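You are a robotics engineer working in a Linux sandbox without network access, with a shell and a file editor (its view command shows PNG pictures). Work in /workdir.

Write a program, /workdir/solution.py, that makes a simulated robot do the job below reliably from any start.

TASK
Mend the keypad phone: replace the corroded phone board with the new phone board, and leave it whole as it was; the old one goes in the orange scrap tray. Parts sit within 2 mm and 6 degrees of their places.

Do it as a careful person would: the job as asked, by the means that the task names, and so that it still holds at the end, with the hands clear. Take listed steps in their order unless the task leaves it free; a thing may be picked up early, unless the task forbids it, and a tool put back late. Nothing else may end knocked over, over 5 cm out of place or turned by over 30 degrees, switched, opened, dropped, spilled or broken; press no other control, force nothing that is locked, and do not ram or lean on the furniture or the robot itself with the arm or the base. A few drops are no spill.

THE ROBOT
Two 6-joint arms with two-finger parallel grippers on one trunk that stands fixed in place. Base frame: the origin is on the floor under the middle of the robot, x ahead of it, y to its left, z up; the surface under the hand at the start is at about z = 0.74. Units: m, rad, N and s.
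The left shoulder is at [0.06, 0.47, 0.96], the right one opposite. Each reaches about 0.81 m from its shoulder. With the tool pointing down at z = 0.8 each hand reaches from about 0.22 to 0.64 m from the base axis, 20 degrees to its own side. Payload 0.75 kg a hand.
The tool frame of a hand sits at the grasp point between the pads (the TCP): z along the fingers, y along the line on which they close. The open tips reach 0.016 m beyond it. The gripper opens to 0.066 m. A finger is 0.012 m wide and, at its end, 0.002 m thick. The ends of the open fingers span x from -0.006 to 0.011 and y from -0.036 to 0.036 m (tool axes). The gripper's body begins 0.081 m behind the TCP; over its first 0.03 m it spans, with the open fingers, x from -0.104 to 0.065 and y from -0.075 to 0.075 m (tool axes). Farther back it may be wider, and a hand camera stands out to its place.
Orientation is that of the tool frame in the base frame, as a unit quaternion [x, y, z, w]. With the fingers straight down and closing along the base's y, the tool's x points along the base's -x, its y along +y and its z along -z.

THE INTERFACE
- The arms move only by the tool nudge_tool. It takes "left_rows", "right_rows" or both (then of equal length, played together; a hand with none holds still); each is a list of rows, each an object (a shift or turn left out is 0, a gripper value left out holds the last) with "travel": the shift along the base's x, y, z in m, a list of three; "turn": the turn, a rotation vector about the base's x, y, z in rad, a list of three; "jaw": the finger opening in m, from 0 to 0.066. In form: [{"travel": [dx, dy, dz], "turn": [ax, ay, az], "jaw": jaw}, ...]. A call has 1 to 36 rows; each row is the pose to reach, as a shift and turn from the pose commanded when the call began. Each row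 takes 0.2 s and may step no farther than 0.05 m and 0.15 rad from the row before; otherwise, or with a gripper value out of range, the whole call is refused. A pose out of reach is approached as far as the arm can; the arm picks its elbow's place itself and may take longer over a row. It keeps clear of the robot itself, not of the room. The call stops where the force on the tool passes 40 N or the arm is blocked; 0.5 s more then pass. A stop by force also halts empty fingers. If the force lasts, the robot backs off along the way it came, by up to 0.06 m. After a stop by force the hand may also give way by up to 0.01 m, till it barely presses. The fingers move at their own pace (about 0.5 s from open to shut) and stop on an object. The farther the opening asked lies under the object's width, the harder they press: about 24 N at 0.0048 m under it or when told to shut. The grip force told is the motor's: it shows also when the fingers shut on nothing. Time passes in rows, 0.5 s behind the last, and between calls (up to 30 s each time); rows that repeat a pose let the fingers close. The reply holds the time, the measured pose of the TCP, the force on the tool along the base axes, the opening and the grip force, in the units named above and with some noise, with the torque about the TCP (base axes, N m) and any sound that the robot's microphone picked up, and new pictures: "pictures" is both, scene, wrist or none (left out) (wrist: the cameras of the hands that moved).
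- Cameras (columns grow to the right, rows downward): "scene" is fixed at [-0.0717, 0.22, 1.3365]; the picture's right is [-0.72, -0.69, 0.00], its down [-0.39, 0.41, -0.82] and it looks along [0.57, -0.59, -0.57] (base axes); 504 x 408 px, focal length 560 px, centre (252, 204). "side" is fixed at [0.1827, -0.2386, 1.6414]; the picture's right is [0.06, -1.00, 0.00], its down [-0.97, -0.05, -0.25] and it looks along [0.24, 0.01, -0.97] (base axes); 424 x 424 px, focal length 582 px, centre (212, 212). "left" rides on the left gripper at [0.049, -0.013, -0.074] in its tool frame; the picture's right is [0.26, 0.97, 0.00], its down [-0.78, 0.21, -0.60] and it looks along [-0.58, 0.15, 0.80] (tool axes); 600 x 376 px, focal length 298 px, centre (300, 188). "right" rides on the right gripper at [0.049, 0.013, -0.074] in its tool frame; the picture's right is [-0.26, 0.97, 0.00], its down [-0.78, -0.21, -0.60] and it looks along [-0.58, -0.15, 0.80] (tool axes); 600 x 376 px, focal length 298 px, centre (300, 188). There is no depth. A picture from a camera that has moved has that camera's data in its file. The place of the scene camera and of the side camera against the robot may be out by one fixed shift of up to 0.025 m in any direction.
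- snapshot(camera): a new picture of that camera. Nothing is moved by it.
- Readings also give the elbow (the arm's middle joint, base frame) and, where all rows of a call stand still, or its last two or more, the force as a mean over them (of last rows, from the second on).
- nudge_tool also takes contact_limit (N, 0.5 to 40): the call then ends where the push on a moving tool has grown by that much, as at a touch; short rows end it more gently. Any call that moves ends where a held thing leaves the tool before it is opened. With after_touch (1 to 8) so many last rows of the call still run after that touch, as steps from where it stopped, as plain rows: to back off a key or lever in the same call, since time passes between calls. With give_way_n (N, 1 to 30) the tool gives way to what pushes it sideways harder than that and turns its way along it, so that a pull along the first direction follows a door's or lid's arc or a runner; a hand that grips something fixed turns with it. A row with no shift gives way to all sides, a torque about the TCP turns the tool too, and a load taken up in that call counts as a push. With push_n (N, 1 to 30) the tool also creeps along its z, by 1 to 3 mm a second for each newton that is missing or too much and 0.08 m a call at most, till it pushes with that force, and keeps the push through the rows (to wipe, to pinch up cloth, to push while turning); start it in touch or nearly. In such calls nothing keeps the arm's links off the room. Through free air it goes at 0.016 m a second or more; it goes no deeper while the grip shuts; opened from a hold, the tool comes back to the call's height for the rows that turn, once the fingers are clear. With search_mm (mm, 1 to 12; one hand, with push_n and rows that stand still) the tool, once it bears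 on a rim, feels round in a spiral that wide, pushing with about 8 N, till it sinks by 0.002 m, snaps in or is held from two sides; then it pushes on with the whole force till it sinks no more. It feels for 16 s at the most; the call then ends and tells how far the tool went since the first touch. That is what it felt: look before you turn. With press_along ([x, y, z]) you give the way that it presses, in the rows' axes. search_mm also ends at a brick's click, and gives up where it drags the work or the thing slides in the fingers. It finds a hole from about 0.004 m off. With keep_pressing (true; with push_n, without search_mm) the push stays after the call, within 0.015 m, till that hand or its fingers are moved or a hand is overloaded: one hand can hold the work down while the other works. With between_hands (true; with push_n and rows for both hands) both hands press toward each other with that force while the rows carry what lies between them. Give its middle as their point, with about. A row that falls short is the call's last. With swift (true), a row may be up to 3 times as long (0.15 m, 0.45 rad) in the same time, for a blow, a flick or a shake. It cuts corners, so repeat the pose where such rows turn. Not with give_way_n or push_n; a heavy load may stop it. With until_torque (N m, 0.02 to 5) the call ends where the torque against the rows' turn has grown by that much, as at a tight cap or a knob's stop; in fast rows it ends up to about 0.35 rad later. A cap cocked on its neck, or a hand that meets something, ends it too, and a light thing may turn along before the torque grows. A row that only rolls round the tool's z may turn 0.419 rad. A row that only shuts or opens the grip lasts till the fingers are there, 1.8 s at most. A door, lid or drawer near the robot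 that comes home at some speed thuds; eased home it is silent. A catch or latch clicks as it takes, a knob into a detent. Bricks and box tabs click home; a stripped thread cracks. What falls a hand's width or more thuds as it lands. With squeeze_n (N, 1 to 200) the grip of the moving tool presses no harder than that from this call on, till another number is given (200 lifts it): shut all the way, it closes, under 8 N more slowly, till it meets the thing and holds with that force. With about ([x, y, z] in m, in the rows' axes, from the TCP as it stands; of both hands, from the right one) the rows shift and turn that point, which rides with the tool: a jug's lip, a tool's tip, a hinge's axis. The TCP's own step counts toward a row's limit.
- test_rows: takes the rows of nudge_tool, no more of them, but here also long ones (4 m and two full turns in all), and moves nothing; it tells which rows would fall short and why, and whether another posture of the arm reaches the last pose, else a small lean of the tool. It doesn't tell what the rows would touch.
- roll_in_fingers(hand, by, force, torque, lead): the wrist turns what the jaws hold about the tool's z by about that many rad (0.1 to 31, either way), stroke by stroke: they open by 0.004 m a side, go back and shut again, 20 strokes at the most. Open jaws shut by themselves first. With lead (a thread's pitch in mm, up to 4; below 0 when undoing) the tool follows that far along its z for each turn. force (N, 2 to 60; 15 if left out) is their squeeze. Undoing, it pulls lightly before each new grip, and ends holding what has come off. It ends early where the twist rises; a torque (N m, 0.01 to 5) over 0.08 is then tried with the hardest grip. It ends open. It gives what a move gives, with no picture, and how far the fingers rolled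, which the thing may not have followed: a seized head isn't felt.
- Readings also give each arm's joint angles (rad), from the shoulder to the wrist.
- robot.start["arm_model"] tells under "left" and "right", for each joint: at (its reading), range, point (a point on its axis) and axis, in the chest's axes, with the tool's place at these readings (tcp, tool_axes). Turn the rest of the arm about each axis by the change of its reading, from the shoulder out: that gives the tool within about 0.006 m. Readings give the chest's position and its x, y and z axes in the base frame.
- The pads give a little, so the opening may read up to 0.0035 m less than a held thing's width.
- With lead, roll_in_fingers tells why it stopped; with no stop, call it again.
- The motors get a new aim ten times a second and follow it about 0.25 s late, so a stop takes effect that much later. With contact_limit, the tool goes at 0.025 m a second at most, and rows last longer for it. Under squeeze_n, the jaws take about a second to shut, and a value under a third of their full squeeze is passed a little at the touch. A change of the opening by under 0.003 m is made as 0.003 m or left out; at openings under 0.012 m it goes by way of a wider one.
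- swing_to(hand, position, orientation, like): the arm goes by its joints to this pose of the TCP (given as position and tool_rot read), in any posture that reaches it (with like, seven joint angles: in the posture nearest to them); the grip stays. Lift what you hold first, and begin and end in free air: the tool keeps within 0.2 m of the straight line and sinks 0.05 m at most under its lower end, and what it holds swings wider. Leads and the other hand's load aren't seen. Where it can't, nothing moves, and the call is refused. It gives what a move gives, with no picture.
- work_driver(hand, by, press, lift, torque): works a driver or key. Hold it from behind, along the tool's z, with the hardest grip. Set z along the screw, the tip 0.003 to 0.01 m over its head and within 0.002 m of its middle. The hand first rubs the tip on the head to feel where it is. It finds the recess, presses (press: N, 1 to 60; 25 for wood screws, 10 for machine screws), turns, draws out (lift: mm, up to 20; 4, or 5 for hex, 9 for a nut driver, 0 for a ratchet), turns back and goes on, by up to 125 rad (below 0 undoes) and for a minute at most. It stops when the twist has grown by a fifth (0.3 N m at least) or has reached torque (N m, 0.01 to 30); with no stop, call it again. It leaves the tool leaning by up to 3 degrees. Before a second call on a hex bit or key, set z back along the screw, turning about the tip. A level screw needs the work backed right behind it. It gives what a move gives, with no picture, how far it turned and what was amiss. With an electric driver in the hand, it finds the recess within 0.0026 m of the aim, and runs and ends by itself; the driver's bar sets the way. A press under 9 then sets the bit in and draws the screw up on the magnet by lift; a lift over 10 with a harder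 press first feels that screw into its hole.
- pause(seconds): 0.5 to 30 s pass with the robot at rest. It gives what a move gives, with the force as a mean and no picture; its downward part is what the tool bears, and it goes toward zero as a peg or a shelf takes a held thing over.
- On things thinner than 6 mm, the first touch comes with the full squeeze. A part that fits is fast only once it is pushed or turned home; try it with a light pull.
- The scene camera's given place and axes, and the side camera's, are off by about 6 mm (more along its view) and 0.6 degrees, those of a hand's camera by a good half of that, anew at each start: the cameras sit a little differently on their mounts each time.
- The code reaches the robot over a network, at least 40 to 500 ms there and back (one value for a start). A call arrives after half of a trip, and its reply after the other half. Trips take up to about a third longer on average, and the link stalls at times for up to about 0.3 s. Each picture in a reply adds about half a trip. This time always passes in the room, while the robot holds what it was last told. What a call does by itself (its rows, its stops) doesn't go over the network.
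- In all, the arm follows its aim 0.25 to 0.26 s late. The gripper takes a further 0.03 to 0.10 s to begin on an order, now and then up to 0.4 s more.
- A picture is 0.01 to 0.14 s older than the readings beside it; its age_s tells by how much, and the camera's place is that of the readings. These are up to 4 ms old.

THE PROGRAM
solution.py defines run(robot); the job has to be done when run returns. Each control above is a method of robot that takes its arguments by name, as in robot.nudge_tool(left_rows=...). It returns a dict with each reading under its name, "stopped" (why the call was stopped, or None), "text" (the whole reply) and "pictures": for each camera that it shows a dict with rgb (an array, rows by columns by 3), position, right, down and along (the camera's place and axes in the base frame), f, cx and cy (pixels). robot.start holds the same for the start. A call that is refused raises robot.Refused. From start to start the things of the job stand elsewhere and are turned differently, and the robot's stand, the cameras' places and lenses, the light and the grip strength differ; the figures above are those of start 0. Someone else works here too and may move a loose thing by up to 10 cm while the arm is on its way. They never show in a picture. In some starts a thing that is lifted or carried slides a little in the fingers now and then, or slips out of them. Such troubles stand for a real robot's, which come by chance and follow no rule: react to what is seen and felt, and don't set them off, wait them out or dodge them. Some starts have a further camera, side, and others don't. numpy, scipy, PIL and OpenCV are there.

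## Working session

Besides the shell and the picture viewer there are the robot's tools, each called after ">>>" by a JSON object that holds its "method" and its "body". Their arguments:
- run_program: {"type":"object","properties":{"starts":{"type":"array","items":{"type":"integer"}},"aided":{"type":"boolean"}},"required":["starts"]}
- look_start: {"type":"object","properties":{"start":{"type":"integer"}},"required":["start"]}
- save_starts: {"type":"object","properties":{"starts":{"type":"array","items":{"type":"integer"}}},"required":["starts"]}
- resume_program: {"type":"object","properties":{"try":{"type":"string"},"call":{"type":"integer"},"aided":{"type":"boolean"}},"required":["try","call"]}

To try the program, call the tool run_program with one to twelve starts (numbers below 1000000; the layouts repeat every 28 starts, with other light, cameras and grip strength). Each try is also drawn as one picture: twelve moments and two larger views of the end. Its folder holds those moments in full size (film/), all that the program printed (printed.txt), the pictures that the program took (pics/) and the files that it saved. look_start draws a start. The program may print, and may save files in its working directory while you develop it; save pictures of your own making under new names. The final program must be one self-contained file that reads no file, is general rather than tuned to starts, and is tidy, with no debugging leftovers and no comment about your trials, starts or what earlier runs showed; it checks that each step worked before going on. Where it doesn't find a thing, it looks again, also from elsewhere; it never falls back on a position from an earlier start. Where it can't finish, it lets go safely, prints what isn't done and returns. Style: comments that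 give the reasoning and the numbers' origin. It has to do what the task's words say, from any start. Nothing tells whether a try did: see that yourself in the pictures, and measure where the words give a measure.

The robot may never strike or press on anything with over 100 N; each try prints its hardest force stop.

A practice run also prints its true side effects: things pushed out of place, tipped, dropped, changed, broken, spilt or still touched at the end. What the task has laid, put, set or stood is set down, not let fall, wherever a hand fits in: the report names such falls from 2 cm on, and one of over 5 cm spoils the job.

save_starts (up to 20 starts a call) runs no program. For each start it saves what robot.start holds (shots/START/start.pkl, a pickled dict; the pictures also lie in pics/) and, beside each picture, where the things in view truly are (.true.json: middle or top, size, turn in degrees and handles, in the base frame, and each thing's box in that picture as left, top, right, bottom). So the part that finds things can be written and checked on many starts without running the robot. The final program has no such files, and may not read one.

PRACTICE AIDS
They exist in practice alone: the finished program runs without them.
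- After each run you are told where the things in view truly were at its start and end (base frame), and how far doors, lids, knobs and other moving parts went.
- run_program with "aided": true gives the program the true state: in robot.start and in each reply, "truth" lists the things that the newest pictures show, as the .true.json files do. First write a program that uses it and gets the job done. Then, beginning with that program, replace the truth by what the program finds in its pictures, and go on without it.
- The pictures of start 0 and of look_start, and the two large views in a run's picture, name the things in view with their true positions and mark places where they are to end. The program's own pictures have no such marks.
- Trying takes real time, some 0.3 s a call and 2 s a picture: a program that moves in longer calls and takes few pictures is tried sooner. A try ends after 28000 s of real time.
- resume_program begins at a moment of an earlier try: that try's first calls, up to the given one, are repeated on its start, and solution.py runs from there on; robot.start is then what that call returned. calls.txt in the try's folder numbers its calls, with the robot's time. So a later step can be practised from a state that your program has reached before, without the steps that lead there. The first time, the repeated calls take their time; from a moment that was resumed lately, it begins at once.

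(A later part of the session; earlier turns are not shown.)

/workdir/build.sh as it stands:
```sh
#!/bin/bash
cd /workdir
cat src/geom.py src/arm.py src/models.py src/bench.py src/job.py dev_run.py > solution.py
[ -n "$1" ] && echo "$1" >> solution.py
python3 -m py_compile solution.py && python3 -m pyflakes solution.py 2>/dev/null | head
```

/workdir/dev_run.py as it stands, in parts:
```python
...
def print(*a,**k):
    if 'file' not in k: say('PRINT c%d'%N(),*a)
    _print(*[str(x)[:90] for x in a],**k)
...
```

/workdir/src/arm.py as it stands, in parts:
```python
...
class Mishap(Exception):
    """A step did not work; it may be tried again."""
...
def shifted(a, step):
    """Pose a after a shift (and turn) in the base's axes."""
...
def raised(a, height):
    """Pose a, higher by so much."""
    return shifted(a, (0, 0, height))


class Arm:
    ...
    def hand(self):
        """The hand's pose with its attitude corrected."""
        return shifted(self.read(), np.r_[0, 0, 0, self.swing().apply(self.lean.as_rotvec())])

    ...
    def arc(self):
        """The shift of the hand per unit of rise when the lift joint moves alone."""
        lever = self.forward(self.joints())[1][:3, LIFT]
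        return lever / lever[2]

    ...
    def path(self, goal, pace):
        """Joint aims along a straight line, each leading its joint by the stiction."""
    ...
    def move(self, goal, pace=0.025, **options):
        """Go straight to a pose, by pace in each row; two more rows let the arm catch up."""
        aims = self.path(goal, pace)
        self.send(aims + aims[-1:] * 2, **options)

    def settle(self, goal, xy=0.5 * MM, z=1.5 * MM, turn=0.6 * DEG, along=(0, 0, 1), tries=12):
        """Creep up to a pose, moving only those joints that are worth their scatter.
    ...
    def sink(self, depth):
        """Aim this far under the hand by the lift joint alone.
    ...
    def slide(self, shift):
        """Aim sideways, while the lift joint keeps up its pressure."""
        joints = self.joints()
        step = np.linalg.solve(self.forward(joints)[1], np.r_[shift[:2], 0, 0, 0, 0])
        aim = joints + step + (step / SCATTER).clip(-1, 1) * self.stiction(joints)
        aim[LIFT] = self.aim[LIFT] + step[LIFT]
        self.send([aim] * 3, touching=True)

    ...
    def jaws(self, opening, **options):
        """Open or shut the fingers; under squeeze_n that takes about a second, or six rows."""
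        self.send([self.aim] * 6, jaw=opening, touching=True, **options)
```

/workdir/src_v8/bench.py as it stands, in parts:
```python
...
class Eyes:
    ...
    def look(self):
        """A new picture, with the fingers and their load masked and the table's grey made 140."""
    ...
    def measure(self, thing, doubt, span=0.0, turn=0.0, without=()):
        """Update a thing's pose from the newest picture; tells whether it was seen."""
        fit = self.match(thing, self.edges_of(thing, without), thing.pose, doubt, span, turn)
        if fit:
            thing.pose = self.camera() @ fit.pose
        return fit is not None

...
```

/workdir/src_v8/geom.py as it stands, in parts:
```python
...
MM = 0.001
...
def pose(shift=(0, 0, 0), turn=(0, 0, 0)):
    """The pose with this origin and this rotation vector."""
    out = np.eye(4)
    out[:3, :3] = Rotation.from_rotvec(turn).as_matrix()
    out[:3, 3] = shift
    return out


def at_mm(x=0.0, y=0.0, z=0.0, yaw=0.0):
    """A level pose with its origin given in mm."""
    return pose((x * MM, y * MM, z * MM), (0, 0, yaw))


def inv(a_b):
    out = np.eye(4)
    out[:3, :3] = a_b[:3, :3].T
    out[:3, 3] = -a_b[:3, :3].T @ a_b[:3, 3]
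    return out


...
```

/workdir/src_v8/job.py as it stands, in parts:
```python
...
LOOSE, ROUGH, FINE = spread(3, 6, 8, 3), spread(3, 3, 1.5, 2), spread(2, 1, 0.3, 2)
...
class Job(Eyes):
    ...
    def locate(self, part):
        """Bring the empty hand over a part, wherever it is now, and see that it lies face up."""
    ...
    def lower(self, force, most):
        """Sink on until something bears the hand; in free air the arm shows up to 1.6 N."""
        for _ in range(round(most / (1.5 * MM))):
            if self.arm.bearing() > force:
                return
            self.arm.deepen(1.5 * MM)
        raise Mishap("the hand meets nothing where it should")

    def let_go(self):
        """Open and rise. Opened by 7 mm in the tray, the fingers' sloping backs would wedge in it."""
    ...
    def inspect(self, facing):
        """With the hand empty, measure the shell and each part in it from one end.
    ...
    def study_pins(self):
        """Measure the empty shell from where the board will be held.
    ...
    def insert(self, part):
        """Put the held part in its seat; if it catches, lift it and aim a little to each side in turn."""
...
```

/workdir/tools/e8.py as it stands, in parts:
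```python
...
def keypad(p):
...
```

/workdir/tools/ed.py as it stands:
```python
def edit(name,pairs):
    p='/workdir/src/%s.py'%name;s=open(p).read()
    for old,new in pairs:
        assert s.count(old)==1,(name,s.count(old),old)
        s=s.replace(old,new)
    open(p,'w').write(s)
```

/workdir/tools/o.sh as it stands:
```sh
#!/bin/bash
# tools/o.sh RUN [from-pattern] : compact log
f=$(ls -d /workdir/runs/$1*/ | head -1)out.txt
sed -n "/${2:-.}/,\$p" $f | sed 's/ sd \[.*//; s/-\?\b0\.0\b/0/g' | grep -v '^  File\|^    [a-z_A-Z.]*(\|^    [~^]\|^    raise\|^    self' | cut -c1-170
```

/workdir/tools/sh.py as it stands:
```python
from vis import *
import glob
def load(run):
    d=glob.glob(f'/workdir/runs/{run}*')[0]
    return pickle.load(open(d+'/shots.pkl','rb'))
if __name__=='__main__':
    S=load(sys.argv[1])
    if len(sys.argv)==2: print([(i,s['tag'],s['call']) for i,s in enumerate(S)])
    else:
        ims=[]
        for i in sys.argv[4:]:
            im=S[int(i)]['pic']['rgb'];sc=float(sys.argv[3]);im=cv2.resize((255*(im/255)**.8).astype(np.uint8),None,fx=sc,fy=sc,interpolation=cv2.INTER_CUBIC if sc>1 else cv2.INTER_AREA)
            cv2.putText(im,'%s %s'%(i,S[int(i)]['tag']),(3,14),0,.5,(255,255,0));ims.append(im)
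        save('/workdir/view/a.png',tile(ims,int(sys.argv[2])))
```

```bash
cd /workdir; tools/o.sh 065_start146 "STEP 8" | grep "SEATED.*keypad\|slide\|shifted" | sed 's/SEATED//; s/keypad//; s/held//' | awk '/slide/{printf "  sl %s %s>%s %s b%s", $3,$4,$5,$6,$NF; next} {printf "\n%s",$0}' | cut -c1-110 | head -44; echo; for r in runs/06[1245]*; do tools/o.sh $(basename $r) | awk -v n=$(basename $r | sed 's/.*start//') '/SEATED True free.*new board/{b=$7" "$8} /OFF.*keypad/{p=o;o=$4" "$5} /SEATED.*held.*keypad/{if(!d)printf "%s:%s %s b%s | ",n,substr($2,1,1),o,b;d=1}'; done | sed 's/\[//g'
```

```text
   False  1.99  [-0.5 -0.2 1.0|0.2 -1.9 -0.1]  sl [0.22 0.65]>[0.4 0.5 b5.0
   False  2.14  [-0.1 0.3 1.0|0.3 -2.1 0]  sl [-1.28 -0.98]>[0.1 -0.1 b8.3
   False  2.17  [0 0.2 1.0|0.4 -2.2 0]  sl [-1.93 -1.31]>[-0.1 0 b9.5
   False  2.26  [0 0.2 0.8|0.9 -2.3 0]
   False  2.08  [-0.9 -0.4 1.1|-0.1 -1.8 -0.1]  sl [0.84 0.78]>[1.0 0.6 b4.3
   False  2.13  [-0.1 0.2 1.1|-0.1 -2.0 0.2]  sl [-1.16 -1.04]>[0 -0.1 b11.1
   False  2.24  [-0.1 0.1 0.8|0.9 -2.3 0.2]  sl [-2.01 -0.93]>[-0.1 0 b9.6
   False  2.36  [-0.1 0.2 0.8|1.1 -2.3 0.2]
PRINT c449 the  has shifted in the fingers
   False  2.02  [-0.9 -0.4 1.0|-0.2 -1.9 -0.2]  sl [0.97 0.62]>[0.6 0.4 b4.6
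   False  2.27  [-0.5 0 1.1|-0.4 -2.0 -0.2]  sl [1.29 0.07]>[0 0 b3.0
   False  2.17  [-0.4 0 1.1|-0.2 -2.1 -0.1]  sl [1.68 0.95]>[-0.1 -0.3 b5.8
   False  2.03  [-0.4 0 0.9|0.2 -2.2 -0.1]
   False  1.94  [-0.7 -0.3 1.0|0 -1.8 -0.1]  sl [0.69 0.69]>[0.6 0.6 b4.4
   False  1.87  [0.1 0 0.9|-0.1 -1.9 0.1]  sl [-1.67 0.02]>[-0.1 0 b9.6
   False  1.81  [0.1 0 0.8|0.2 -2.0 0.1]  sl [-2.39 0.03]>[0 0 b8.9
   False  1.94  [0.1 0 0.6|0.8 -2.1 0]
PRINT c556 the  has shifted in the fingers
   False  2.04  [-0.9 -0.3 0.9|0.4 -2.0 0.1]  sl [0.92 0.54]>[0.3 0.4 b4.5
   False  2.16  [-0.5 0 0.9|0.4 -2.2 0.1]  sl [ 1.32>-0.15] [0.1 b3.0
   False  2.16  [-0.5 0.1 0.9|0.5 -2.3 0.1]  sl [ 1.88>-0.79] [0 b5.0
   False  2.19  [-0.5 0.1 0.9|0.5 -2.3 0.2]
   False  1.98  [-1.2 -0.3 1.0|0.1 -1.9 -0.3]  sl [1.28 0.42]>[0.5 0.6 b3.2
   False  1.77  [-0.1 0.1 0.8|0 -1.9 -0.3]  sl [-1.39 -0.66]>[0 -0.1 b8.9
   False  1.82  [0.1 0.1 0.5|0.7 -2.1 -0.3]  sl [-2.27 -0.66]>[-0.1 0 b8.4
   False  1.93  [0 0.1 0.6|0.8 -2.1 -0.3]
PRINT c648 the  has shifted in the fingers
   False  2.14  [-1.2 0.2 1.1|0.2 -1.9 0.1]  sl [ 1.3>-0.3] [0.3 b5.6
   False  2.29  [-1.0 0.3 1.2|0.1 -2.1 0.3]  sl [ 1.66>-0.81] [-0.1 b3.9
   False  2.29  [-0.9 0.3 1.2|0 -2.2 0.3]  sl [ 2.23>-1.17] [0 b4.2
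   False  2.22  [-0.9 0.3 1.1|0 -2.2 0.3]
   False  2.24  [-0.9 0.1 1.5|0.1 -1.5 0.2]  sl [ 0.97>-0.26] [0 b5.0
   False  2.28  [-0.9 0.1 1.2|0.2 -2.1 0.2]  sl [ 1.69>-0.32] [0 b6.2
   False  1.58  [0.2 0.1 0.6|-0.1 -2.0 0.2]  sl [-2.42 -0.55]>[-0.2 -0.2 b13.4
   False  1.76  [0.2 0.1 0.4|0.8 -2.1 0.1]
PRINT c728 the  has shifted in the fingers
   False  4.07  [-0.1 0 2.2|0.4 -3.5 -0.4]  sl [-0.77 0.08]>[0.1 0.1 b7.2
   False  4.42  [-0.1 0 1.9|0.7 -4.6 -0.3]  sl [-1.47 0.16]>[0 0 b7.0
   False  4.44  [-0.1 0 1.9|0.7 -4.7 -0.3]  sl [-2.17 0.25]>[0.1 -0.1 b9.1
   False  4.44  [-0.1 -0.1 1.8|0.8 -4.8 -0.3]
   False  2.22  [-0.8 -0.2 2.0|0.3 -0.3 0]  sl [0.83 0.47]>[-0.2 0.1 b2.9
   False  2.15  [-0.9 -0.2 1.1|0.2 -1.9 0]  sl [1.54 0.72]>[0.1 0.1 b5.0
   False  2.26  [-0.8 -0.2 1.1|0.2 -2.1 0.1]  sl [2.2 0.84]>[0 0 b6.0

100:T -0.4 -0.6 b0 0 | 101:T -0.8 -0.7 b0.4 -0.1 | 102:F -0.8 -0.1 b0.6 -0.3 | 103:T -0.9 -0.7 b-0.3 -0.1 | 104:T -0.4 -0.4 b0.6 0 | 105:T -0.4 -0.3 b0.5 0 | 106:T -0.1 -0.6 b0.7 0.3 | 107:F -0.4 0 b0.1 0.1 | 108:F -0.6 0 b0.5 0.3 | 109:T -0.8 -0.2 b-0.1 0.1 | 110:T -0.4 -0.7 b0.4 -0.2 | 111:F -0.7 0 b0.1 -0.3 | 112:F -0.4 0.2 b-0.4 -0.2 | 113:T -0.6 -0.7 b0.6 0.2 | 114:F -0.7 -0.4 b0.6 0.4 | 115:T -0.7 -0.5 b1.1 -0.2 | 116:T -0.6 -0.1 b0.1 -0.4 | 117:T -0.2 -0.3 b0.5 0.2 | 119:T -0.4 -0.5 b0.6 0.4 | 120:T -0.4 -0.5 b0.5 0 | 121:F -0.2 -0.1 b0.4 -0.5 | 122:T -0.7 -0.6 b0.5 -0.3 | 123:T -0.6 -0.7 b0.6 0 | 118:T -0.4 -0.6 b0.7 -0.1 | 124:T -0.3 -0.5 b0.1 -0.1 | 125:T -0.3 -0.6 b-0.4 0 | 126:T -0.5 -0.6 b0.6 0.1 | 127:T -0.5 -0.2 b0.6 0.3 | 128:T -0.1 -0.7 b0.5 0.4 | 129:T -0.2 -0.6 b0.8 0 | 130:F -0.5 -0.3 b0.1 -0.2 | 131:T -0.4 -0.4 b0.8 0.3 | 132:T -0.4 -0.2 b0 -0.2 | 133:F -0.9 -0.3 b0.3 -0.6 | 134:T -0.8 -0.7 b0.7 0.2 | 135:T -0.6 -0.2 b0.5 0 | 136:T -0.9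 -0.6 b0.2 -0.1 | 137:F -0.2 -0.2 b0.4 -0.5 | 138:F -1.4 -0.6 b0.3 0.5 | 139:F -0.5 0.2 b0.5 0.3 | 140:F -0.8 -0.3 b0.5 0 | 141:T -0.6 -0.5 b0.7 0.2 | 142:F -0.4 0.1 b0.6 -0.2 | 143:T 0.1 -0.6 b0.6 -0.2 | 144:F -0.6 -0.4 b0.4 -0.3 | 145:F -0.3 0 b0.4 -0.3 | 146:F -0.5 -0.2 b-0.2 -0.4 | 
```

```bash
cd /workdir/tools; cat lib.py | head -40; cat > /tmp/z.py <<'E'
import sys;sys.path.insert(0,'/workdir/tools')
import pickle,numpy as np,cv2
S=pickle.load(open('/workdir/runs/065_start146/shots.pkl','rb'))
ims=[]
for i in (73,82):
    im=S[i]['pic']['rgb'];ims.append(im)
cv2.imwrite('/workdir/view/a.png',cv2.resize(np.vstack(ims),None,fx=1.6,fy=1.6,interpolation=cv2.INTER_CUBIC)[...,::-1])
E
python3 /tmp/z.py; ./o.sh 065_start146 "STEP 5" | grep "new board \[\|slide" | head -8
```

```text
from sh import *
exec(''.join(open('/workdir/src/%s.py'%n).read() for n in ('geom','arm','models','bench','job')))
def mkview(s,fit=None):
    v=View(s['pic']);v.rgb*=s['gain'] if s['gain'] is not None else 1
    if fit is not None: v.hidden=np.unpackbits(fit[2])[:v.hidden.size].reshape(v.hidden.shape)
    return v
  OFF c232 new board [-0.7 0 8.1|-0.3 0.2 -0.1] b -0.5
  OFF c246 new board [0.3 0.4 6.5|-0.2 0.2 0] b -0.4
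  OFF c252 new board [-0.6 -0.5 -0.5|-0.7 -0.1 0.1] b 5.1
  SEATED True held -0.14 new board [-0.6 -0.5 -0.5|-0.7 -0.1 0.1]
    slide c253 [2.5  0.01] [0.5 0.5 0|0.1 0.2 0.2] b 3.7
  SEATED True free -0.28 new board [-0.2 -0.4 -0.7|0.5 -0.2 0.2]
    slide c424 [0.22 0.65] [0.4 0.5 0|0 0 0] b 5.0
    slide c426 [-1.28 -0.98] [0.1 -0.1 -0.1|0 0 0] b 8.3
```

View /workdir/view/a.png

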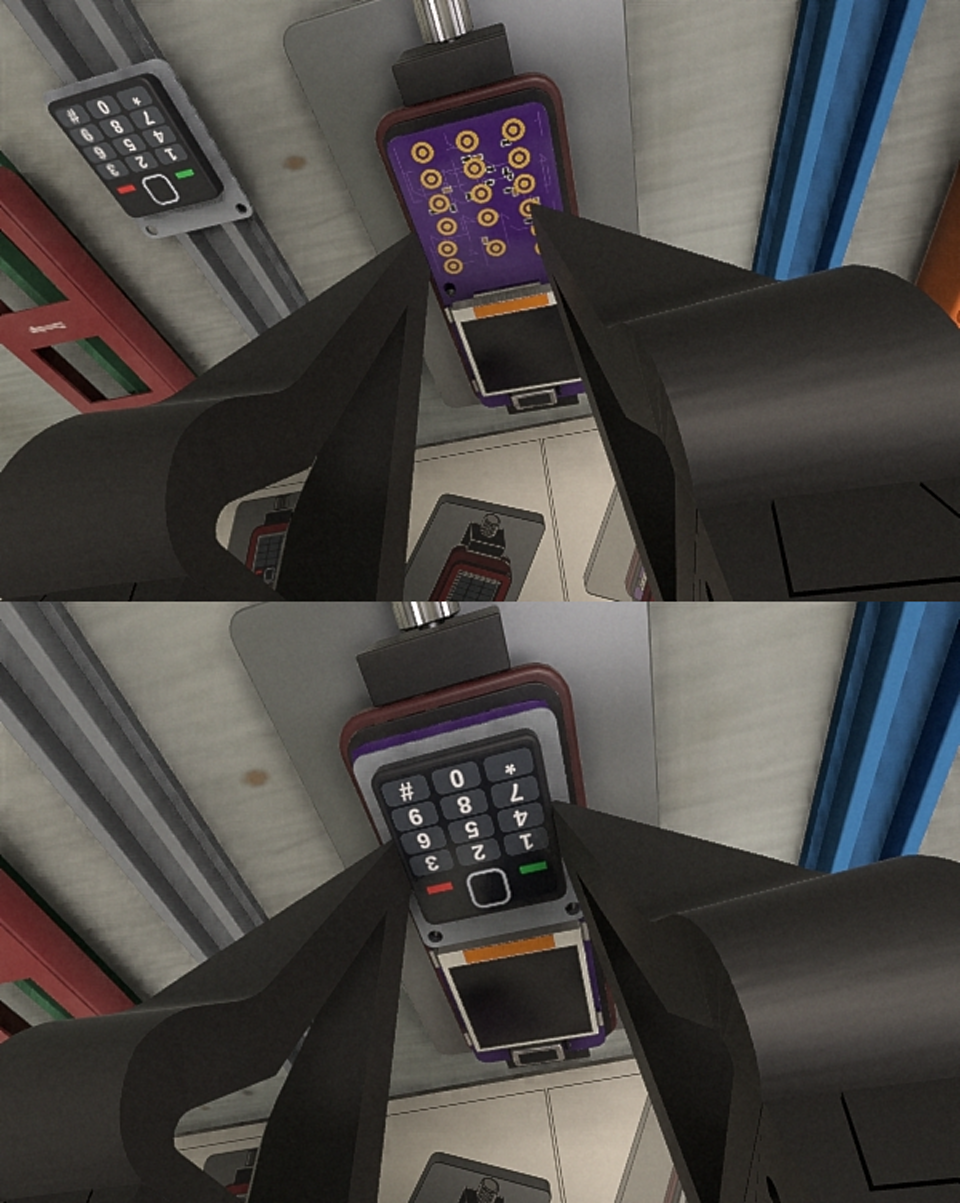

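```bash
cd /workdir; for r in runs/06[1245]*; do tools/o.sh $(basename $r) | sed 's/\[//g; s/\]//g; s/|/ /g' | awk -v n=$(basename $r | sed 's/.*start//') '/STEP/{st=$3} /SEATED True held.*new board/{printf "%s held %s ",n,$7} /slide/&&st=="new"{s=$5} /inspect<fit new board/{if(st=="new")printf "sl %s ",s; if(!d)printf " %s/%s",$9,$14} /SEATED.*held.*keypad/{d=1;k=k substr($2,1,1)} END{print "  ",k}'; done | cut -c1-110
```

```text
100 held -0.6 sl 1.1  0/0.2 0.7/0.1 0.3/0 1.1/-0.1   T
101 held -0.7 sl 0.9  0.4/0.4 0.4/0.8 -0.3/0.4 -0.1/0.2   T
102 held -0.8 sl 1.0  0.6/0.1 0.5/0.1 0.4/0.1 0/0.2 0.4/0   FT
103 held -0.8 sl 0.7  -0.3/0.1 -0.3/0.2 -0.1/0.2 0.2/0.1   T
104 held -0.4 sl 1.0  0.6/0 0.4/-0.1 0/-0.1 0.6/-0.2   T
105 held -0.6 sl 1.1  0.5/0.3 0.7/0.4 -0.5/0.1 0.1/-0.1   T
106 held -0.4 sl 0.8  0.7/-0.2 -0.2/0 -0.5/0.1 0.4/-0.2   T
107 held -0.5 sl 0.7  0.1/0.3 -0.6/0.4 -0.4/0.1 -0.3/-0.1   FFFFT
108 held -0.8 sl 1.3  0.5/0 0.1/0.1 -0.6/0.1 0/0   FFFFT
109 held -0.8 sl 0.9  -0.1/0.3 0.4/0.2 0.2/0.2 0.1/0.2   T
110 held -0.7 sl 1.0  0.4/0.6 0.4/0.5 0.3/0.7 0.5/0.4   T
111 held -0.6 sl 1.3  0.1/-0.6 0.1/-1.0 -0.3/-0.7 -0.1/-0.8 0/-0.7 -0.3/-0.9 -0.3/-1.0   FFFFT
112 held -0.9 sl 0.4  -0.4/0.3 -0.7/0.1 -0.7/0.2 -0.3/0   FFFFFFFFT
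113 held -1.2 sl 1.2  0.6/0 0.7/-0.1 0.1/0 0.8/-0.2   T
114 held -0.4 sl 0.8  0.6/0.1 0.1/0 -0.4/0 -0.3/-0.3   FFFFT
115 held 0.1 sl 1.2  0.8/0.2 1.1/0.3 0.6/0 0.6/0.1 -0.4/-0.1 -0.2/-0.3   T
116 held -0.6 sl 0.7  0.1/0.3 -0.5/0 -0.6/0 0/-0.1   T
117 held -0.6 sl 1.2  0.5/0.1 -0.4/0.1 0/0.2 -0.3/0.1 0.3/-0.2   T
   
119 held -0.9 sl 1.1  0.6/0.3 -0.1/0.3 -0.3/0 0.1/-0.2   T
120 held -0.5 sl 0.8  0.5/0 -0.1/-0.1 -0.2/0 0.5/-0.1   T
121 held -0.7 sl 1.4  0.4/0.7 -0.1/0.5 -0.4/0.2 0.1/0.1   FFFFT
122 held -0.6 sl 1.1  0.5/0.3 0.2/0.3 0.2/0.3 -0.6/0.3 -0.1/0.1   T
123 held -0.5 sl 0  0.6/0.1 0.4/0 -0.4/0.1 0.1/-0.1   T
118 held -0.5 sl 1.2  0.7/0.4 0.3/0.5 -0.5/0.1 0.1/-0.1   T
124 held -0.4 sl 0.4  0.1/0.4 0.3/0.4 -0.2/0.5 0.5/0.3   T
125 held -0.8 sl 1.2  -0.4/0.1 -0.8/0.1 -0.4/-0.1 0.2/-0.3   T
126 held -0.3 sl 1.0  0.6/0.2 0.5/0.1 -0.5/0.1 0.1/0   T
127 held -0.8 sl 1.0  0.6/-0.1 0.2/0 0.7/0.1 1.1/-0.2   T
128 held -0.8 sl 1.0  0.5/0.3 0.3/0.9 -0.4/0.8 0.7/0.6   T
129 held -0.1 sl 0.7  0.8/0 0.3/0 0.7/0 1.2/-0.2   T
130 held -0.9 sl 1.2  0.1/0.6 -0.1/0.5 -0.2/0.5 0.7/0.5   FT
131 held -0.4 sl 1.1  0.8/0.3 0.7/0.4 0.3/0.3 0.6/0.2   T
132 held -0.9 sl 0.9  0/0.2 -0.4/0.3 -0.6/0.4 0.1/0.3   T
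133 held -0.4 sl 0.7  0.3/0.2 0.7/0.3 -0.4/0 -0.1/0   FT
134 held -0.8 sl 1.1  0.7/0.1 0.5/0.1 0/0 -0.1/-0.1   T
135 held -0.4 sl 1.1  0.5/-0.1 0.5/-0.1 0/0.1 0.5/-0.1   T
136 held -0.6 sl 0.9  0.2/0 0.5/-0.1 0.1/0 0/-0.2   T
137 held -0.9 sl 1.1  0.4/0.8 0/0.8 -0.3/0.5 0.2/0.5   FFFFT
138 held -0.8 sl 1.0  0.3/0.2 0.1/0.2 0.4/0.4 0.3/0   FT
139 held -1.1 sl 0.2  0.5/0.2 0.8/0.1 0.1/0.1 -0.1/-0.1   FFFFT
140 held -0.7 sl 1.0  0.5/0.3 -0.4/0.3 -0.6/0 -0.4/-0.1   FFFFFFFFT
141 held -0.4 sl 0.7  0.7/0.1 -0.1/0 -0.3/0.1 0.1/0   T
142 held -0.8 sl 1.2  0.6/-0.2 0.1/0.9 0/1.7 0.7/1.5 0.3/1.6   FFFFT
143 held -0.7 sl 1.3  0.6/0.1 0.7/0.1 0.7/0.1 1.4/0   T
144 held -0.9 sl 0.6  0.4/0.6 -0.5/0.1 -0.4/0.1 0/-0.3   FFFFT
145 held -0.7 sl 1.0  0.4/0.3 0.3/0.4 -0.4/0.1 0.4/-0.1   FFFFT
146 held -0.6 sl 0.5  -0.2/0.2 -0.8/0 -0.5/-0.2 -0.4/-0.3   FFFFFFFFFFFFFFFFFFFFFFFFFFFFFFFFFFFFFFFFFFFFFFFFFF
```

```bash
cd /workdir/tools; python3 - <<'E'
from ed import edit
edit('job',[("""        # The keypad's edge passes close by a bar of the board that has no lead-in.
        # So the board is pushed to the far end of its play, and the keypad is aimed short.
        aim = (-0.4 * (part is self.keypad), 0)
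""","""        aim = (-0.4 * (part is self.keypad), 0)  # short of the board's bar, see push_board
"""),
("""        if part is self.new:
            arm.slide(phone.pose[:3, 0] * 2.5 * MM)
        self.let_go()
        phone.load[part] = inv(phone.pose) @ part.pose
""","""        self.let_go()
        phone.load[part] = inv(phone.pose) @ part.pose

    def touch(self, place):
        \"\"\"Come down on a place with the ends of the empty fingers.\"\"\"
        arm = self.arm
        arm.settle(shifted(place, arm.arc() * 3 * MM), xy=0.8 * MM, along=arm.arc())
        arm.sink(4 * MM)
        self.lower(3.5, 15 * MM)

    def push_board(self):
        \"\"\"Push the board to the far end of its 1.5 mm of play.

        At the near end, the bar that guides the screen reaches under the keypad's edge, and it has no lead-in.
        \"\"\"
        arm, phone, before_bar = self.arm, self.phone, at_mm(-9.5, 0, 39)
        arm.move(raised(phone.pose @ before_bar, 14 * MM), jaw=12 * MM, pace=0.01)
        self.look()
        if not self.measure(phone, FINE):
            raise Mishap("the phone is not seen under the fingers")
        self.touch(phone.pose @ before_bar)
        for _ in range(2):
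            arm.slide(phone.pose[:3, 0] * 2.5 * MM)
        arm.move(raised(arm.hand(), 12 * MM), pace=0.003)
        arm.jaws(self.keypad.opening)
        self.inspect(self.keypad.facing)
"""),
("""            self.study_pins()
        self.locate(part)
""","""            self.study_pins()
        if part is self.keypad and part not in self.phone.load:
            self.push_board()
        self.locate(part)
"""),
("""        arm.settle(shifted(cover.pose @ bridge, arm.arc() * 3 * MM), xy=0.8 * MM, along=arm.arc())
        arm.sink(4 * MM)
        self.lower(3.5, 15 * MM)
""","""        self.touch(cover.pose @ bridge)
""")])
E
cd ..; ./build.sh; grep CHECKPOINT runs/065_start146/out.txt
```

```text
CHECKPOINT 0 call 8
CHECKPOINT 1 call 48
CHECKPOINT 2 call 86
CHECKPOINT 3 call 120
CHECKPOINT 4 call 148
CHECKPOINT 5 call 181
CHECKPOINT 6 call 260
CHECKPOINT 7 call 321
CHECKPOINT 8 call 378
```

>>> {"method": "resume_program", "body": {"try": "065_start146", "call": 378}}

```text
start 146: the program ran to its end; ended at 634 s after 140 calls; force stops 0; side effects: none; picture: runs/066_start146/film.png
truly, at the start (base frame, m): new phone board middle [0.435, -0.133, 0.755], turned -94.0 degrees; small phone screen middle [0.467, -0.245, 0.782], turned -90.0 degrees; black keypad middle [0.418, -0.245, 0.783], turned -90.0 degrees; red front cover middle [0.445, -0.245, 0.78], turned -90.0 degrees; scrap top [0.445, -0.05, 0.744], turned -90.0 degrees; woofer middle [0.315, 0.105, 0.756], turned -90.0 degrees; grey parts rest middle [0.43, -0.35, 0.746], turned -90.0 degrees; green parts rest middle [0.43, -0.425, 0.746], turned -90.0 degrees; woofer middle [0.405, 0.105, 0.756], turned -90.0 degrees; orange scrap tray middle [0.445, -0.05, 0.751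], turned -90.0 degrees; phone holder middle [0.445, -0.245, 0.762], turned -90.0 degrees; blue board rest middle [0.434, -0.133, 0.746], turned -94.0 degrees; tweeter middle [0.49, 0.105, 0.752], turned -90.0 degrees; phone leaflet middle [0.624, -0.25, 0.887], turned -87.0 degrees; grey front panel middle [0.405, 0.197, 0.748], turned -90.0 degrees; brown speaker cabinet middle [0.405, 0.3, 0.771], turned -90.0 degrees
truly, at the end (base frame, m): new phone board middle [0.447, -0.245, 0.779], turned -90.0 degrees; small phone screen middle [0.468, -0.245, 0.782], turned -90.0 degrees; black keypad middle [0.419, -0.245, 0.783], turned -90.0 degrees; red front cover middle [0.445, -0.245, 0.78], turned -90.0 degrees; corroded phone board middle [0.446, -0.051, 0.747], turned -90.0 degrees; scrap top [0.445, -0.05, 0.744], turned -90.0 degrees; phone holder middle [0.445, -0.245, 0.762], turned -90.0 degrees; phone leaflet middle [0.624, -0.25, 0.887], turned -87.0 degrees; grey parts rest middle [0.43, -0.35, 0.746], turned -90.0 degrees; blue board rest middle [0.434, -0.133, 0.746], turned -94.0 degrees; green parts rest middle [0.43, -0.425, 0.746], turned -90.0 degrees; orange scrap tray middle [0.445, -0.05, 0.751], turned -90.0 degrees; woofer middle [0.315, 0.105, 0.756], turned -90.0 degrees; brown speaker cabinet middle [0.405, 0.3, 0.771], turned -90.0 degrees; grey front panel middle [0.405, 0.197, 0.748], turned -90.0 degrees; woofer middle [0.405, 0.105, 0.756], turned -90.0 degrees
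The phone is mended and the old board is in the tray.
calls 518 pics 26 180s
```

```bash
cd /workdir; tools/o.sh 066_start146 "STEP 8" | sed '/STEP 9/,$d' | grep -v "travel\|grip<" | cut -c1-135
```

```text
STEP 8 keypad
  #0 c384 measure<spot<follow phone 496 0.86  d [-0.8 0 -0.6|-0.3 0.8 -0.2] hand [-38.9 -0.1 70.2|0.5 -1.1 0.4]
  #0 c384 measure<inspect<fit phone 142 0.95  d [0.1 0.1 0.5|0.1 -0.4 0.1] hand [-38.5 -0.1 69.9|0.5 -0.7 0.3]
  #0 c384 inspect<fit new board 177 0.86  d [-0.3 -0.7 -0.1|0.1 -0.2 -0.3] hand [-33.6 0.5 33.7|0.4 -0.6 0.6]
  #0 c384 inspect<fit screen 141 1.00  d [0.1 0.5 -0.1|0.6 -0.1 0.1] hand [-60.0 0.5 29.7|-0.2 -0.5 0.5]
  SEATED True free 0.14 screen [0.1 0.5 -0.1|0.6 -0.1 0.1]
  #0 c384 inspect<fit earpiece 48 1.00  d [-1.0 -0.2 0|0 0 -0.1] hand [-87.8 0.6 28.4|0.4 -0.6 0.7]
  SEATED True free -0.00 earpiece [-1.0 -0.2 0|0 0 -0.1]
    move c385 push_board<fit [29.0 0.1 -16.9|-0.5 0.7 -0.3] err [0.6 1.2 -0.3|0.1 -0.5 0.3] b -0.4 w 13.5
  #1 c386 measure<push_board<fit phone 378 0.95  d [0.3 -0.4 -0.2|0.1 -0.3 0] hand [-8.9 1.6 52.9|0 -0.3 0.3]
    move c387 settle<touch<push_board [0.5 -1.0 -11.0|0 0.3 -0.3] err [-1.1 -0.1 -0.5|-0.1 0.3 0.3] b 0.2 w 13.5
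    settle 2 calls [-0.5 1.0 11.0|0 -0.3 0.3] -> [-0.6 -0.7 -0.5|-0.3 0.2 0.2] b -0.9
    sink c389 4.0 [-0.3 -0.1 -2.5|-0.2 0.2 0] b 3.2
    deepen c390 [0 0 -0.1|0 0 0] b 5.0
    slide c391 [2.5  0.01] [1.1 0.7 -0.1|-0.2 0.6 0.2] b 3.9
    slide c392 [2.5  0.01] [1.4 0.9 0.1|0 0 0.1] b 2.6
    move c393 push_board<fit [0 0 12.0|0 0 0] err [-0.1 -0.1 -1.9|-0.1 0.1 0] b -1.5 w 13.5
    jaws c394 [0.6 1.0 1.8|0.1 0 -0.1] w 43.6 g 0 b -1.2
  #2 c397 measure<spot<follow phone 610 0.89  d [0.9 0.6 -0.1|-0.7 0.1 0.3] hand [-41.1 -1.0 68.9|0.4 0.4 0.2]
  #2 c397 measure<inspect<push_board phone 220 0.97  d [-0.2 -0.2 0|0.9 0.3 -0.2] hand [-41.2 0.2 68.7|-0.5 0.1 0.4]
  #2 c397 inspect<push_board<fit new board 242 0.91  d [-0.5 0.2 0|0.1 -0.2 0.1] hand [-36.1 0.1 32.3|-0.6 0.3 0.3]
  #2 c397 inspect<push_board<fit screen 191 1.00  d [-0.1 0.3 0.2|0.4 -0.1 0] hand [-62.3 0 28.2|-1.0 0.4 0.4]
  SEATED True free 0.33 screen [-0.1 0.3 0.2|0.4 -0.1 0]
  #2 c397 inspect<push_board<fit earpiece 48 1.00  d [-0.8 -0.3 0|0 0 0.2] hand [-90.6 0.7 27.0|-0.6 0.3 0.2]
  SEATED True free -0.00 earpiece [-0.8 -0.3 0|0 0 0.2]
  #3 c399 measure<spot<follow keypad 288 0.97  d [0.7 0.4 0.3|0.1 -0.6 0] hand [0.1 0.2 55.0|-1.0 0.4 0.2]
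  #4 c401 measure<spot<follow keypad 289 0.98  d [-0.6 -0.4 -0.3|0 0 0.1] hand [0.6 0.2 10.5|-0.1 -0.1 -0.2]
    settle 1 calls [0.6 0.2 2.8|-0.1 -0.1 -0.2] -> [0.1 0 0|-0.1 0.2 -0.2] b 0.3
    settle 5 calls [2.0 0.9 2.2|0.1 -0.3 -0.3] -> [0.2 0 -0.1|-0.1 0.2 0.1] b -0.7
  #5 c410 measure<spot<follow keypad 284 0.99  d [0.1 -0.2 -0.1|0 -0.1 0] hand [-0.2 0.4 0|0 0.3 0.2]
    jaws c411 [0 0.3 0.2|0.1 0.1 0] w 34.3 g 12.9 b 0
  #6 c412 check_hold<look<pick keypad 240 0.98  d [0 0.7 0.4|0.4 -0.1 0.1] hand [-0.2 0 -0.1|-0.2 0.5 0.1]
    move c413 pick<fit [0 0 4.0|0 0 0] err [-0.3 0 -1.0|0.1 0 0] b -1.1 w 34.3
    move c414 pick<fit [0.3 0 5.0|-0.1 0 0] err [-1.6 -0.3 -1.4|0 0.2 0.1] b -1.9 w 34.3
  #7 c415 check_hold<look<fit keypad 237 0.97  d [0 0 0.1|0.1 0 0] hand [-0.2 0 -0.2|-0.3 0.5 0.1]
  #8 c418 check_hold<look<visit keypad 244 1.00  d [0 0 0|0.1 -0.1 0] hand [-0.2 0 -0.2|-0.4 0.5 0.1]
  #8 c418 measure<spot<follow phone 353 0.98  d [-0.1 -0.1 -0.2|0 0 -0.1] hand [-28.7 -0.5 58.9|-0.2 0.5 -0.1]
    move c419 insert<fit [-0.5 0.5 -8.3|-0.2 0 0.1] err [1.5 0.2 1.1|0.2 -0.2 -0.1] b 0.9 w 34.3
  #9 c420 check_hold<look<see_seat keypad 243 1.00  d [0 0 0|0.1 -0.2 0] hand [-0.2 0 -0.2|-0.5 0.7 0]
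  #9 c420 measure<see_seat<line_up phone 344 0.95  d [0 -0.1 0|-0.1 0 0] hand [-27.7 0.2 51.8|-0.1 0.3 -0.1]
  OFF c420 keypad [1.5 0.3 9.1|0.4 -0.4 -0.1] b 0.9
    settle 3 calls [1.2 -0.1 4.1|0.4 -0.4 -0.1] -> [0.8 0.7 1.3|0.4 -0.4 -0.1] b 0
    settle 8 calls [0.8 0.7 1.3|0.4 -0.4 -0.1] -> [0.2 0.3 -0.2|0.4 -0.3 0.2] b 0
  #10 c432 check_hold<look<see_seat keypad 241 0.99  d [0 0 0|-0.1 0.3 0] hand [-0.2 0 -0.2|-0.4 0.4 0]
  #10 c432 measure<see_seat<line_up phone 354 0.95  d [0 0 -0.1|0.1 -0.1 0] hand [-28.7 0.7 47.7|-0.2 0.5 0.2]
  OFF c432 keypad [0.5 0.8 5.0|0.2 0 0.2] b 0
    sink c433 3.5 [-1.2 -0.3 -2.3|-0.2 0.3 0.1] b 3.4
    deepen c434 [-1.1 -0.9 -2.7|-0.2 0.3 0] b 2.6
    deepen c435 [0 0 -0.1|0 0 0] b 3.6
  #11 c436 check_hold<look<see_seat keypad 244 1.00  d [0 0 0.2|0.3 -1.2 -0.1] hand [-0.2 -0.1 -0.4|-0.7 1.6 0.1]
  #11 c436 measure<see_seat<goes_in phone 374 0.91  d [-0.1 -0.2 0.1|0 -0.1 0] hand [-30.8 -0.3 42.6|-0.6 1.3 0.4]
  OFF c436 keypad [-1.6 -0.2 0.1|0.2 -0.3 0.3] b 3.6
  SEATED False held 0.29 keypad [-1.6 -0.2 0.1|0.2 -0.3 0.3]
    slide c437 [1.72 0.35] [0.6 0.4 0.1|-0.1 0.3 0.1] b 2.8
    deepen c438 [0.1 0 0|0 0 0] b 4.3
  #12 c439 check_hold<look<see_seat keypad 244 1.00  d [0 0 0|0 0 0] hand [-0.2 0 -0.4|-0.8 1.6 0.1]
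  #12 c439 measure<see_seat<goes_in phone 374 0.91  d [0.2 0.1 0.1|0 0.1 0] hand [-30.4 -0.1 42.5|-0.7 1.6 0.5]
  OFF c439 keypad [-1.2 0 0.1|0.1 0 0.4] b 4.3
  SEATED True held 0.10 keypad [-1.2 0 0.1|0.1 0 0.4]
    jaws c441 [0 0 0.1|0 0.1 0] w 44.2 g 0.1 b -0.3
    move c442 let_go<insert<fit [0 0 11.7|0 0 0] err [-1.5 -0.9 -2.3|-0.2 0.3 0.1] b -1.8 w 44.2
  #13 c445 measure<spot<follow phone 780 0.99  d [-0.1 0.3 -0.2|0 0.2 0.1] hand [-40.1 -1.0 68.6|-0.2 0.2 -0.1]
  #13 c445 measure<inspect<fit phone 187 0.95  d [0 0 0|0 0.1 0] hand [-40.1 -1.0 68.6|-0.2 0.1 -0.1]
  #13 c445 inspect<fit new board 43 1.00  d [0.1 0.3 0.1|0 -0.1 -0.1] hand [-35.7 -1.3 32.0|-0.2 0.2 -0.1]
  #13 c445 inspect<fit screen 191 1.00  d [-0.5 0.3 0.1|0.5 -0.3 0.1] hand [-61.4 -1.2 28.2|-0.7 0.4 -0.2]
  SEATED True free 0.33 screen [-0.5 0.3 0.1|0.5 -0.3 0.1]
  #13 c445 inspect<fit earpiece 48 1.00  d [-1.3 -0.2 0|0 0 0.2] hand [-89.6 -0.8 26.7|-0.2 0.2 -0.2]
  SEATED True free -0.00 earpiece [-1.3 -0.2 0|0 0 0.2]
  #13 c445 inspect<fit keypad 293 0.99  d [-1.2 0 0|0.7 0 0.3] hand [-9.9 -0.6 25.7|-0.9 0.1 -0.5]
  SEATED True free 0.27 keypad [-1.2 0 0|0.7 0 0.3]
CHECKPOINT 9 call 446
```

```bash
cd /workdir; ls runs/066_start146 runs/066_start146/film | head -40; python3 - <<'E'
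import json,glob
f=glob.glob('/workdir/shots/5001/pics/*side.true.json')[0]
for t in json.load(open(f))[:6] if isinstance(json.load(open(f)),list) else []: print(t)
E
tools/o.sh 066_start146 "STEP 9" | grep "SEATED\|#.*inspect\|sight" | cut -c1-140
```

```text
runs/066_start146:
calls.txt
cp10.pkl
cp8.pkl
cp9.pkl
film
film.png
log.pkl
out.txt
pics
printed.txt
shots.pkl
solution.py

runs/066_start146/film:
00_0s.png
01_24s.png
02_58s.png
03_82s.png
04_120s.png
05_152s.png
06_211s.png
07_262s.png
08_362s.png
09_446s.png
10_581s.png
11_634s.png
  SEATED True held 1.49 front cover [-1.1 0.4 0.9|-0.4 0.3 0.4]
  #24 c501 measure<inspect<fit phone 130 0.84  d [-1.1 0.3 0.6|-0.7 -0.1 0.4] hand [-38.0 -0.4 69.1|0.3 0.8 -0.3]
  #24 c501 inspect<fit front cover 244 1.00  d [0.3 -0.4 0.2|0.6 0.1 -0.1] hand [-38.3 0.2 29.3|-0.4 0.7 -0.2]
  SEATED True free 0.59 front cover [0.3 -0.4 0.2|0.6 0.1 -0.1]
  #25 c504 measure<sight<snap_home phone 154 0.98  d [-0.1 -0.4 0.3|0 0 0] hand [-1.7 0.4 60.4|0.7 0.3 -0.2]
```

```bash
cd /workdir/tools; python3 - <<'E'
from ed import edit
edit('job',[('''        """Where a part belongs in the phone. The board, which has play, guides two of them."""
        if part in (self.screen, self.earpiece):
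            return self.phone.load[self.new] @ inv(self.new.seat) @ part.seat
        return part.seat
''','''        """Where a part belongs in the phone. The board, which has play, guides the screen and the earpiece.

        Pushed against the pins, it also tells their x better than the shell's outline does.
        """
        if part not in self.on_board:
            return part.seat
        board = self.phone.load[self.new] @ inv(self.new.seat)
        return (at_mm(board[0, 3] / MM - PLAY) if part is self.keypad else board) @ part.seat
'''),
('''        """Push the board to the far end of its 1.5 mm of play.
''','''        """Push the board to the far end of its play.
'''),
('''LEVELS = (0, 12 * MM, 39 * MM)
''','''LEVELS = (0, 12 * MM, 39 * MM)
# On the shell's two pins, the board and the keypad can shift this far either way (mm).
PLAY = 0.75
'''),
("aim = (-0.4 * (part is self.keypad), 0)","aim = (-0.3 * (part is self.keypad), 0)")])
E
cd ..; ./build.sh; cat > tools/kp.sh <<'E'
#!/bin/bash
# keypad insertion summary
for r in /workdir/runs/$1*; do /workdir/tools/o.sh $(basename $r) | sed 's/\[//g; s/\]//g; s/|/ /g' | awk -v n=$(basename $r | sed 's/.*start//') 'BEGIN{printf "%s",n} /STEP/{st=$3} st=="keypad"&&/inspect<(push_board<)?fit new board/&&!d{printf " b%s/%s",$9,$14} st=="keypad"&&/slide/&&!d{printf " s%s",$5} /SEATED.*held.*keypad/{d=1;printf " %s(%s %s)",substr($2,1,1),$6,$7} /SEATED.*held/&&!/keypad/{o=o" "substr($2,1,1)} /PRINT/&&!/calls|mended/{p=p" <"substr($0,12,40)">"} END{print " ;"o p}'; done | cut -c1-220
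E
chmod +x tools/kp.sh
```

```text
(no output)
```

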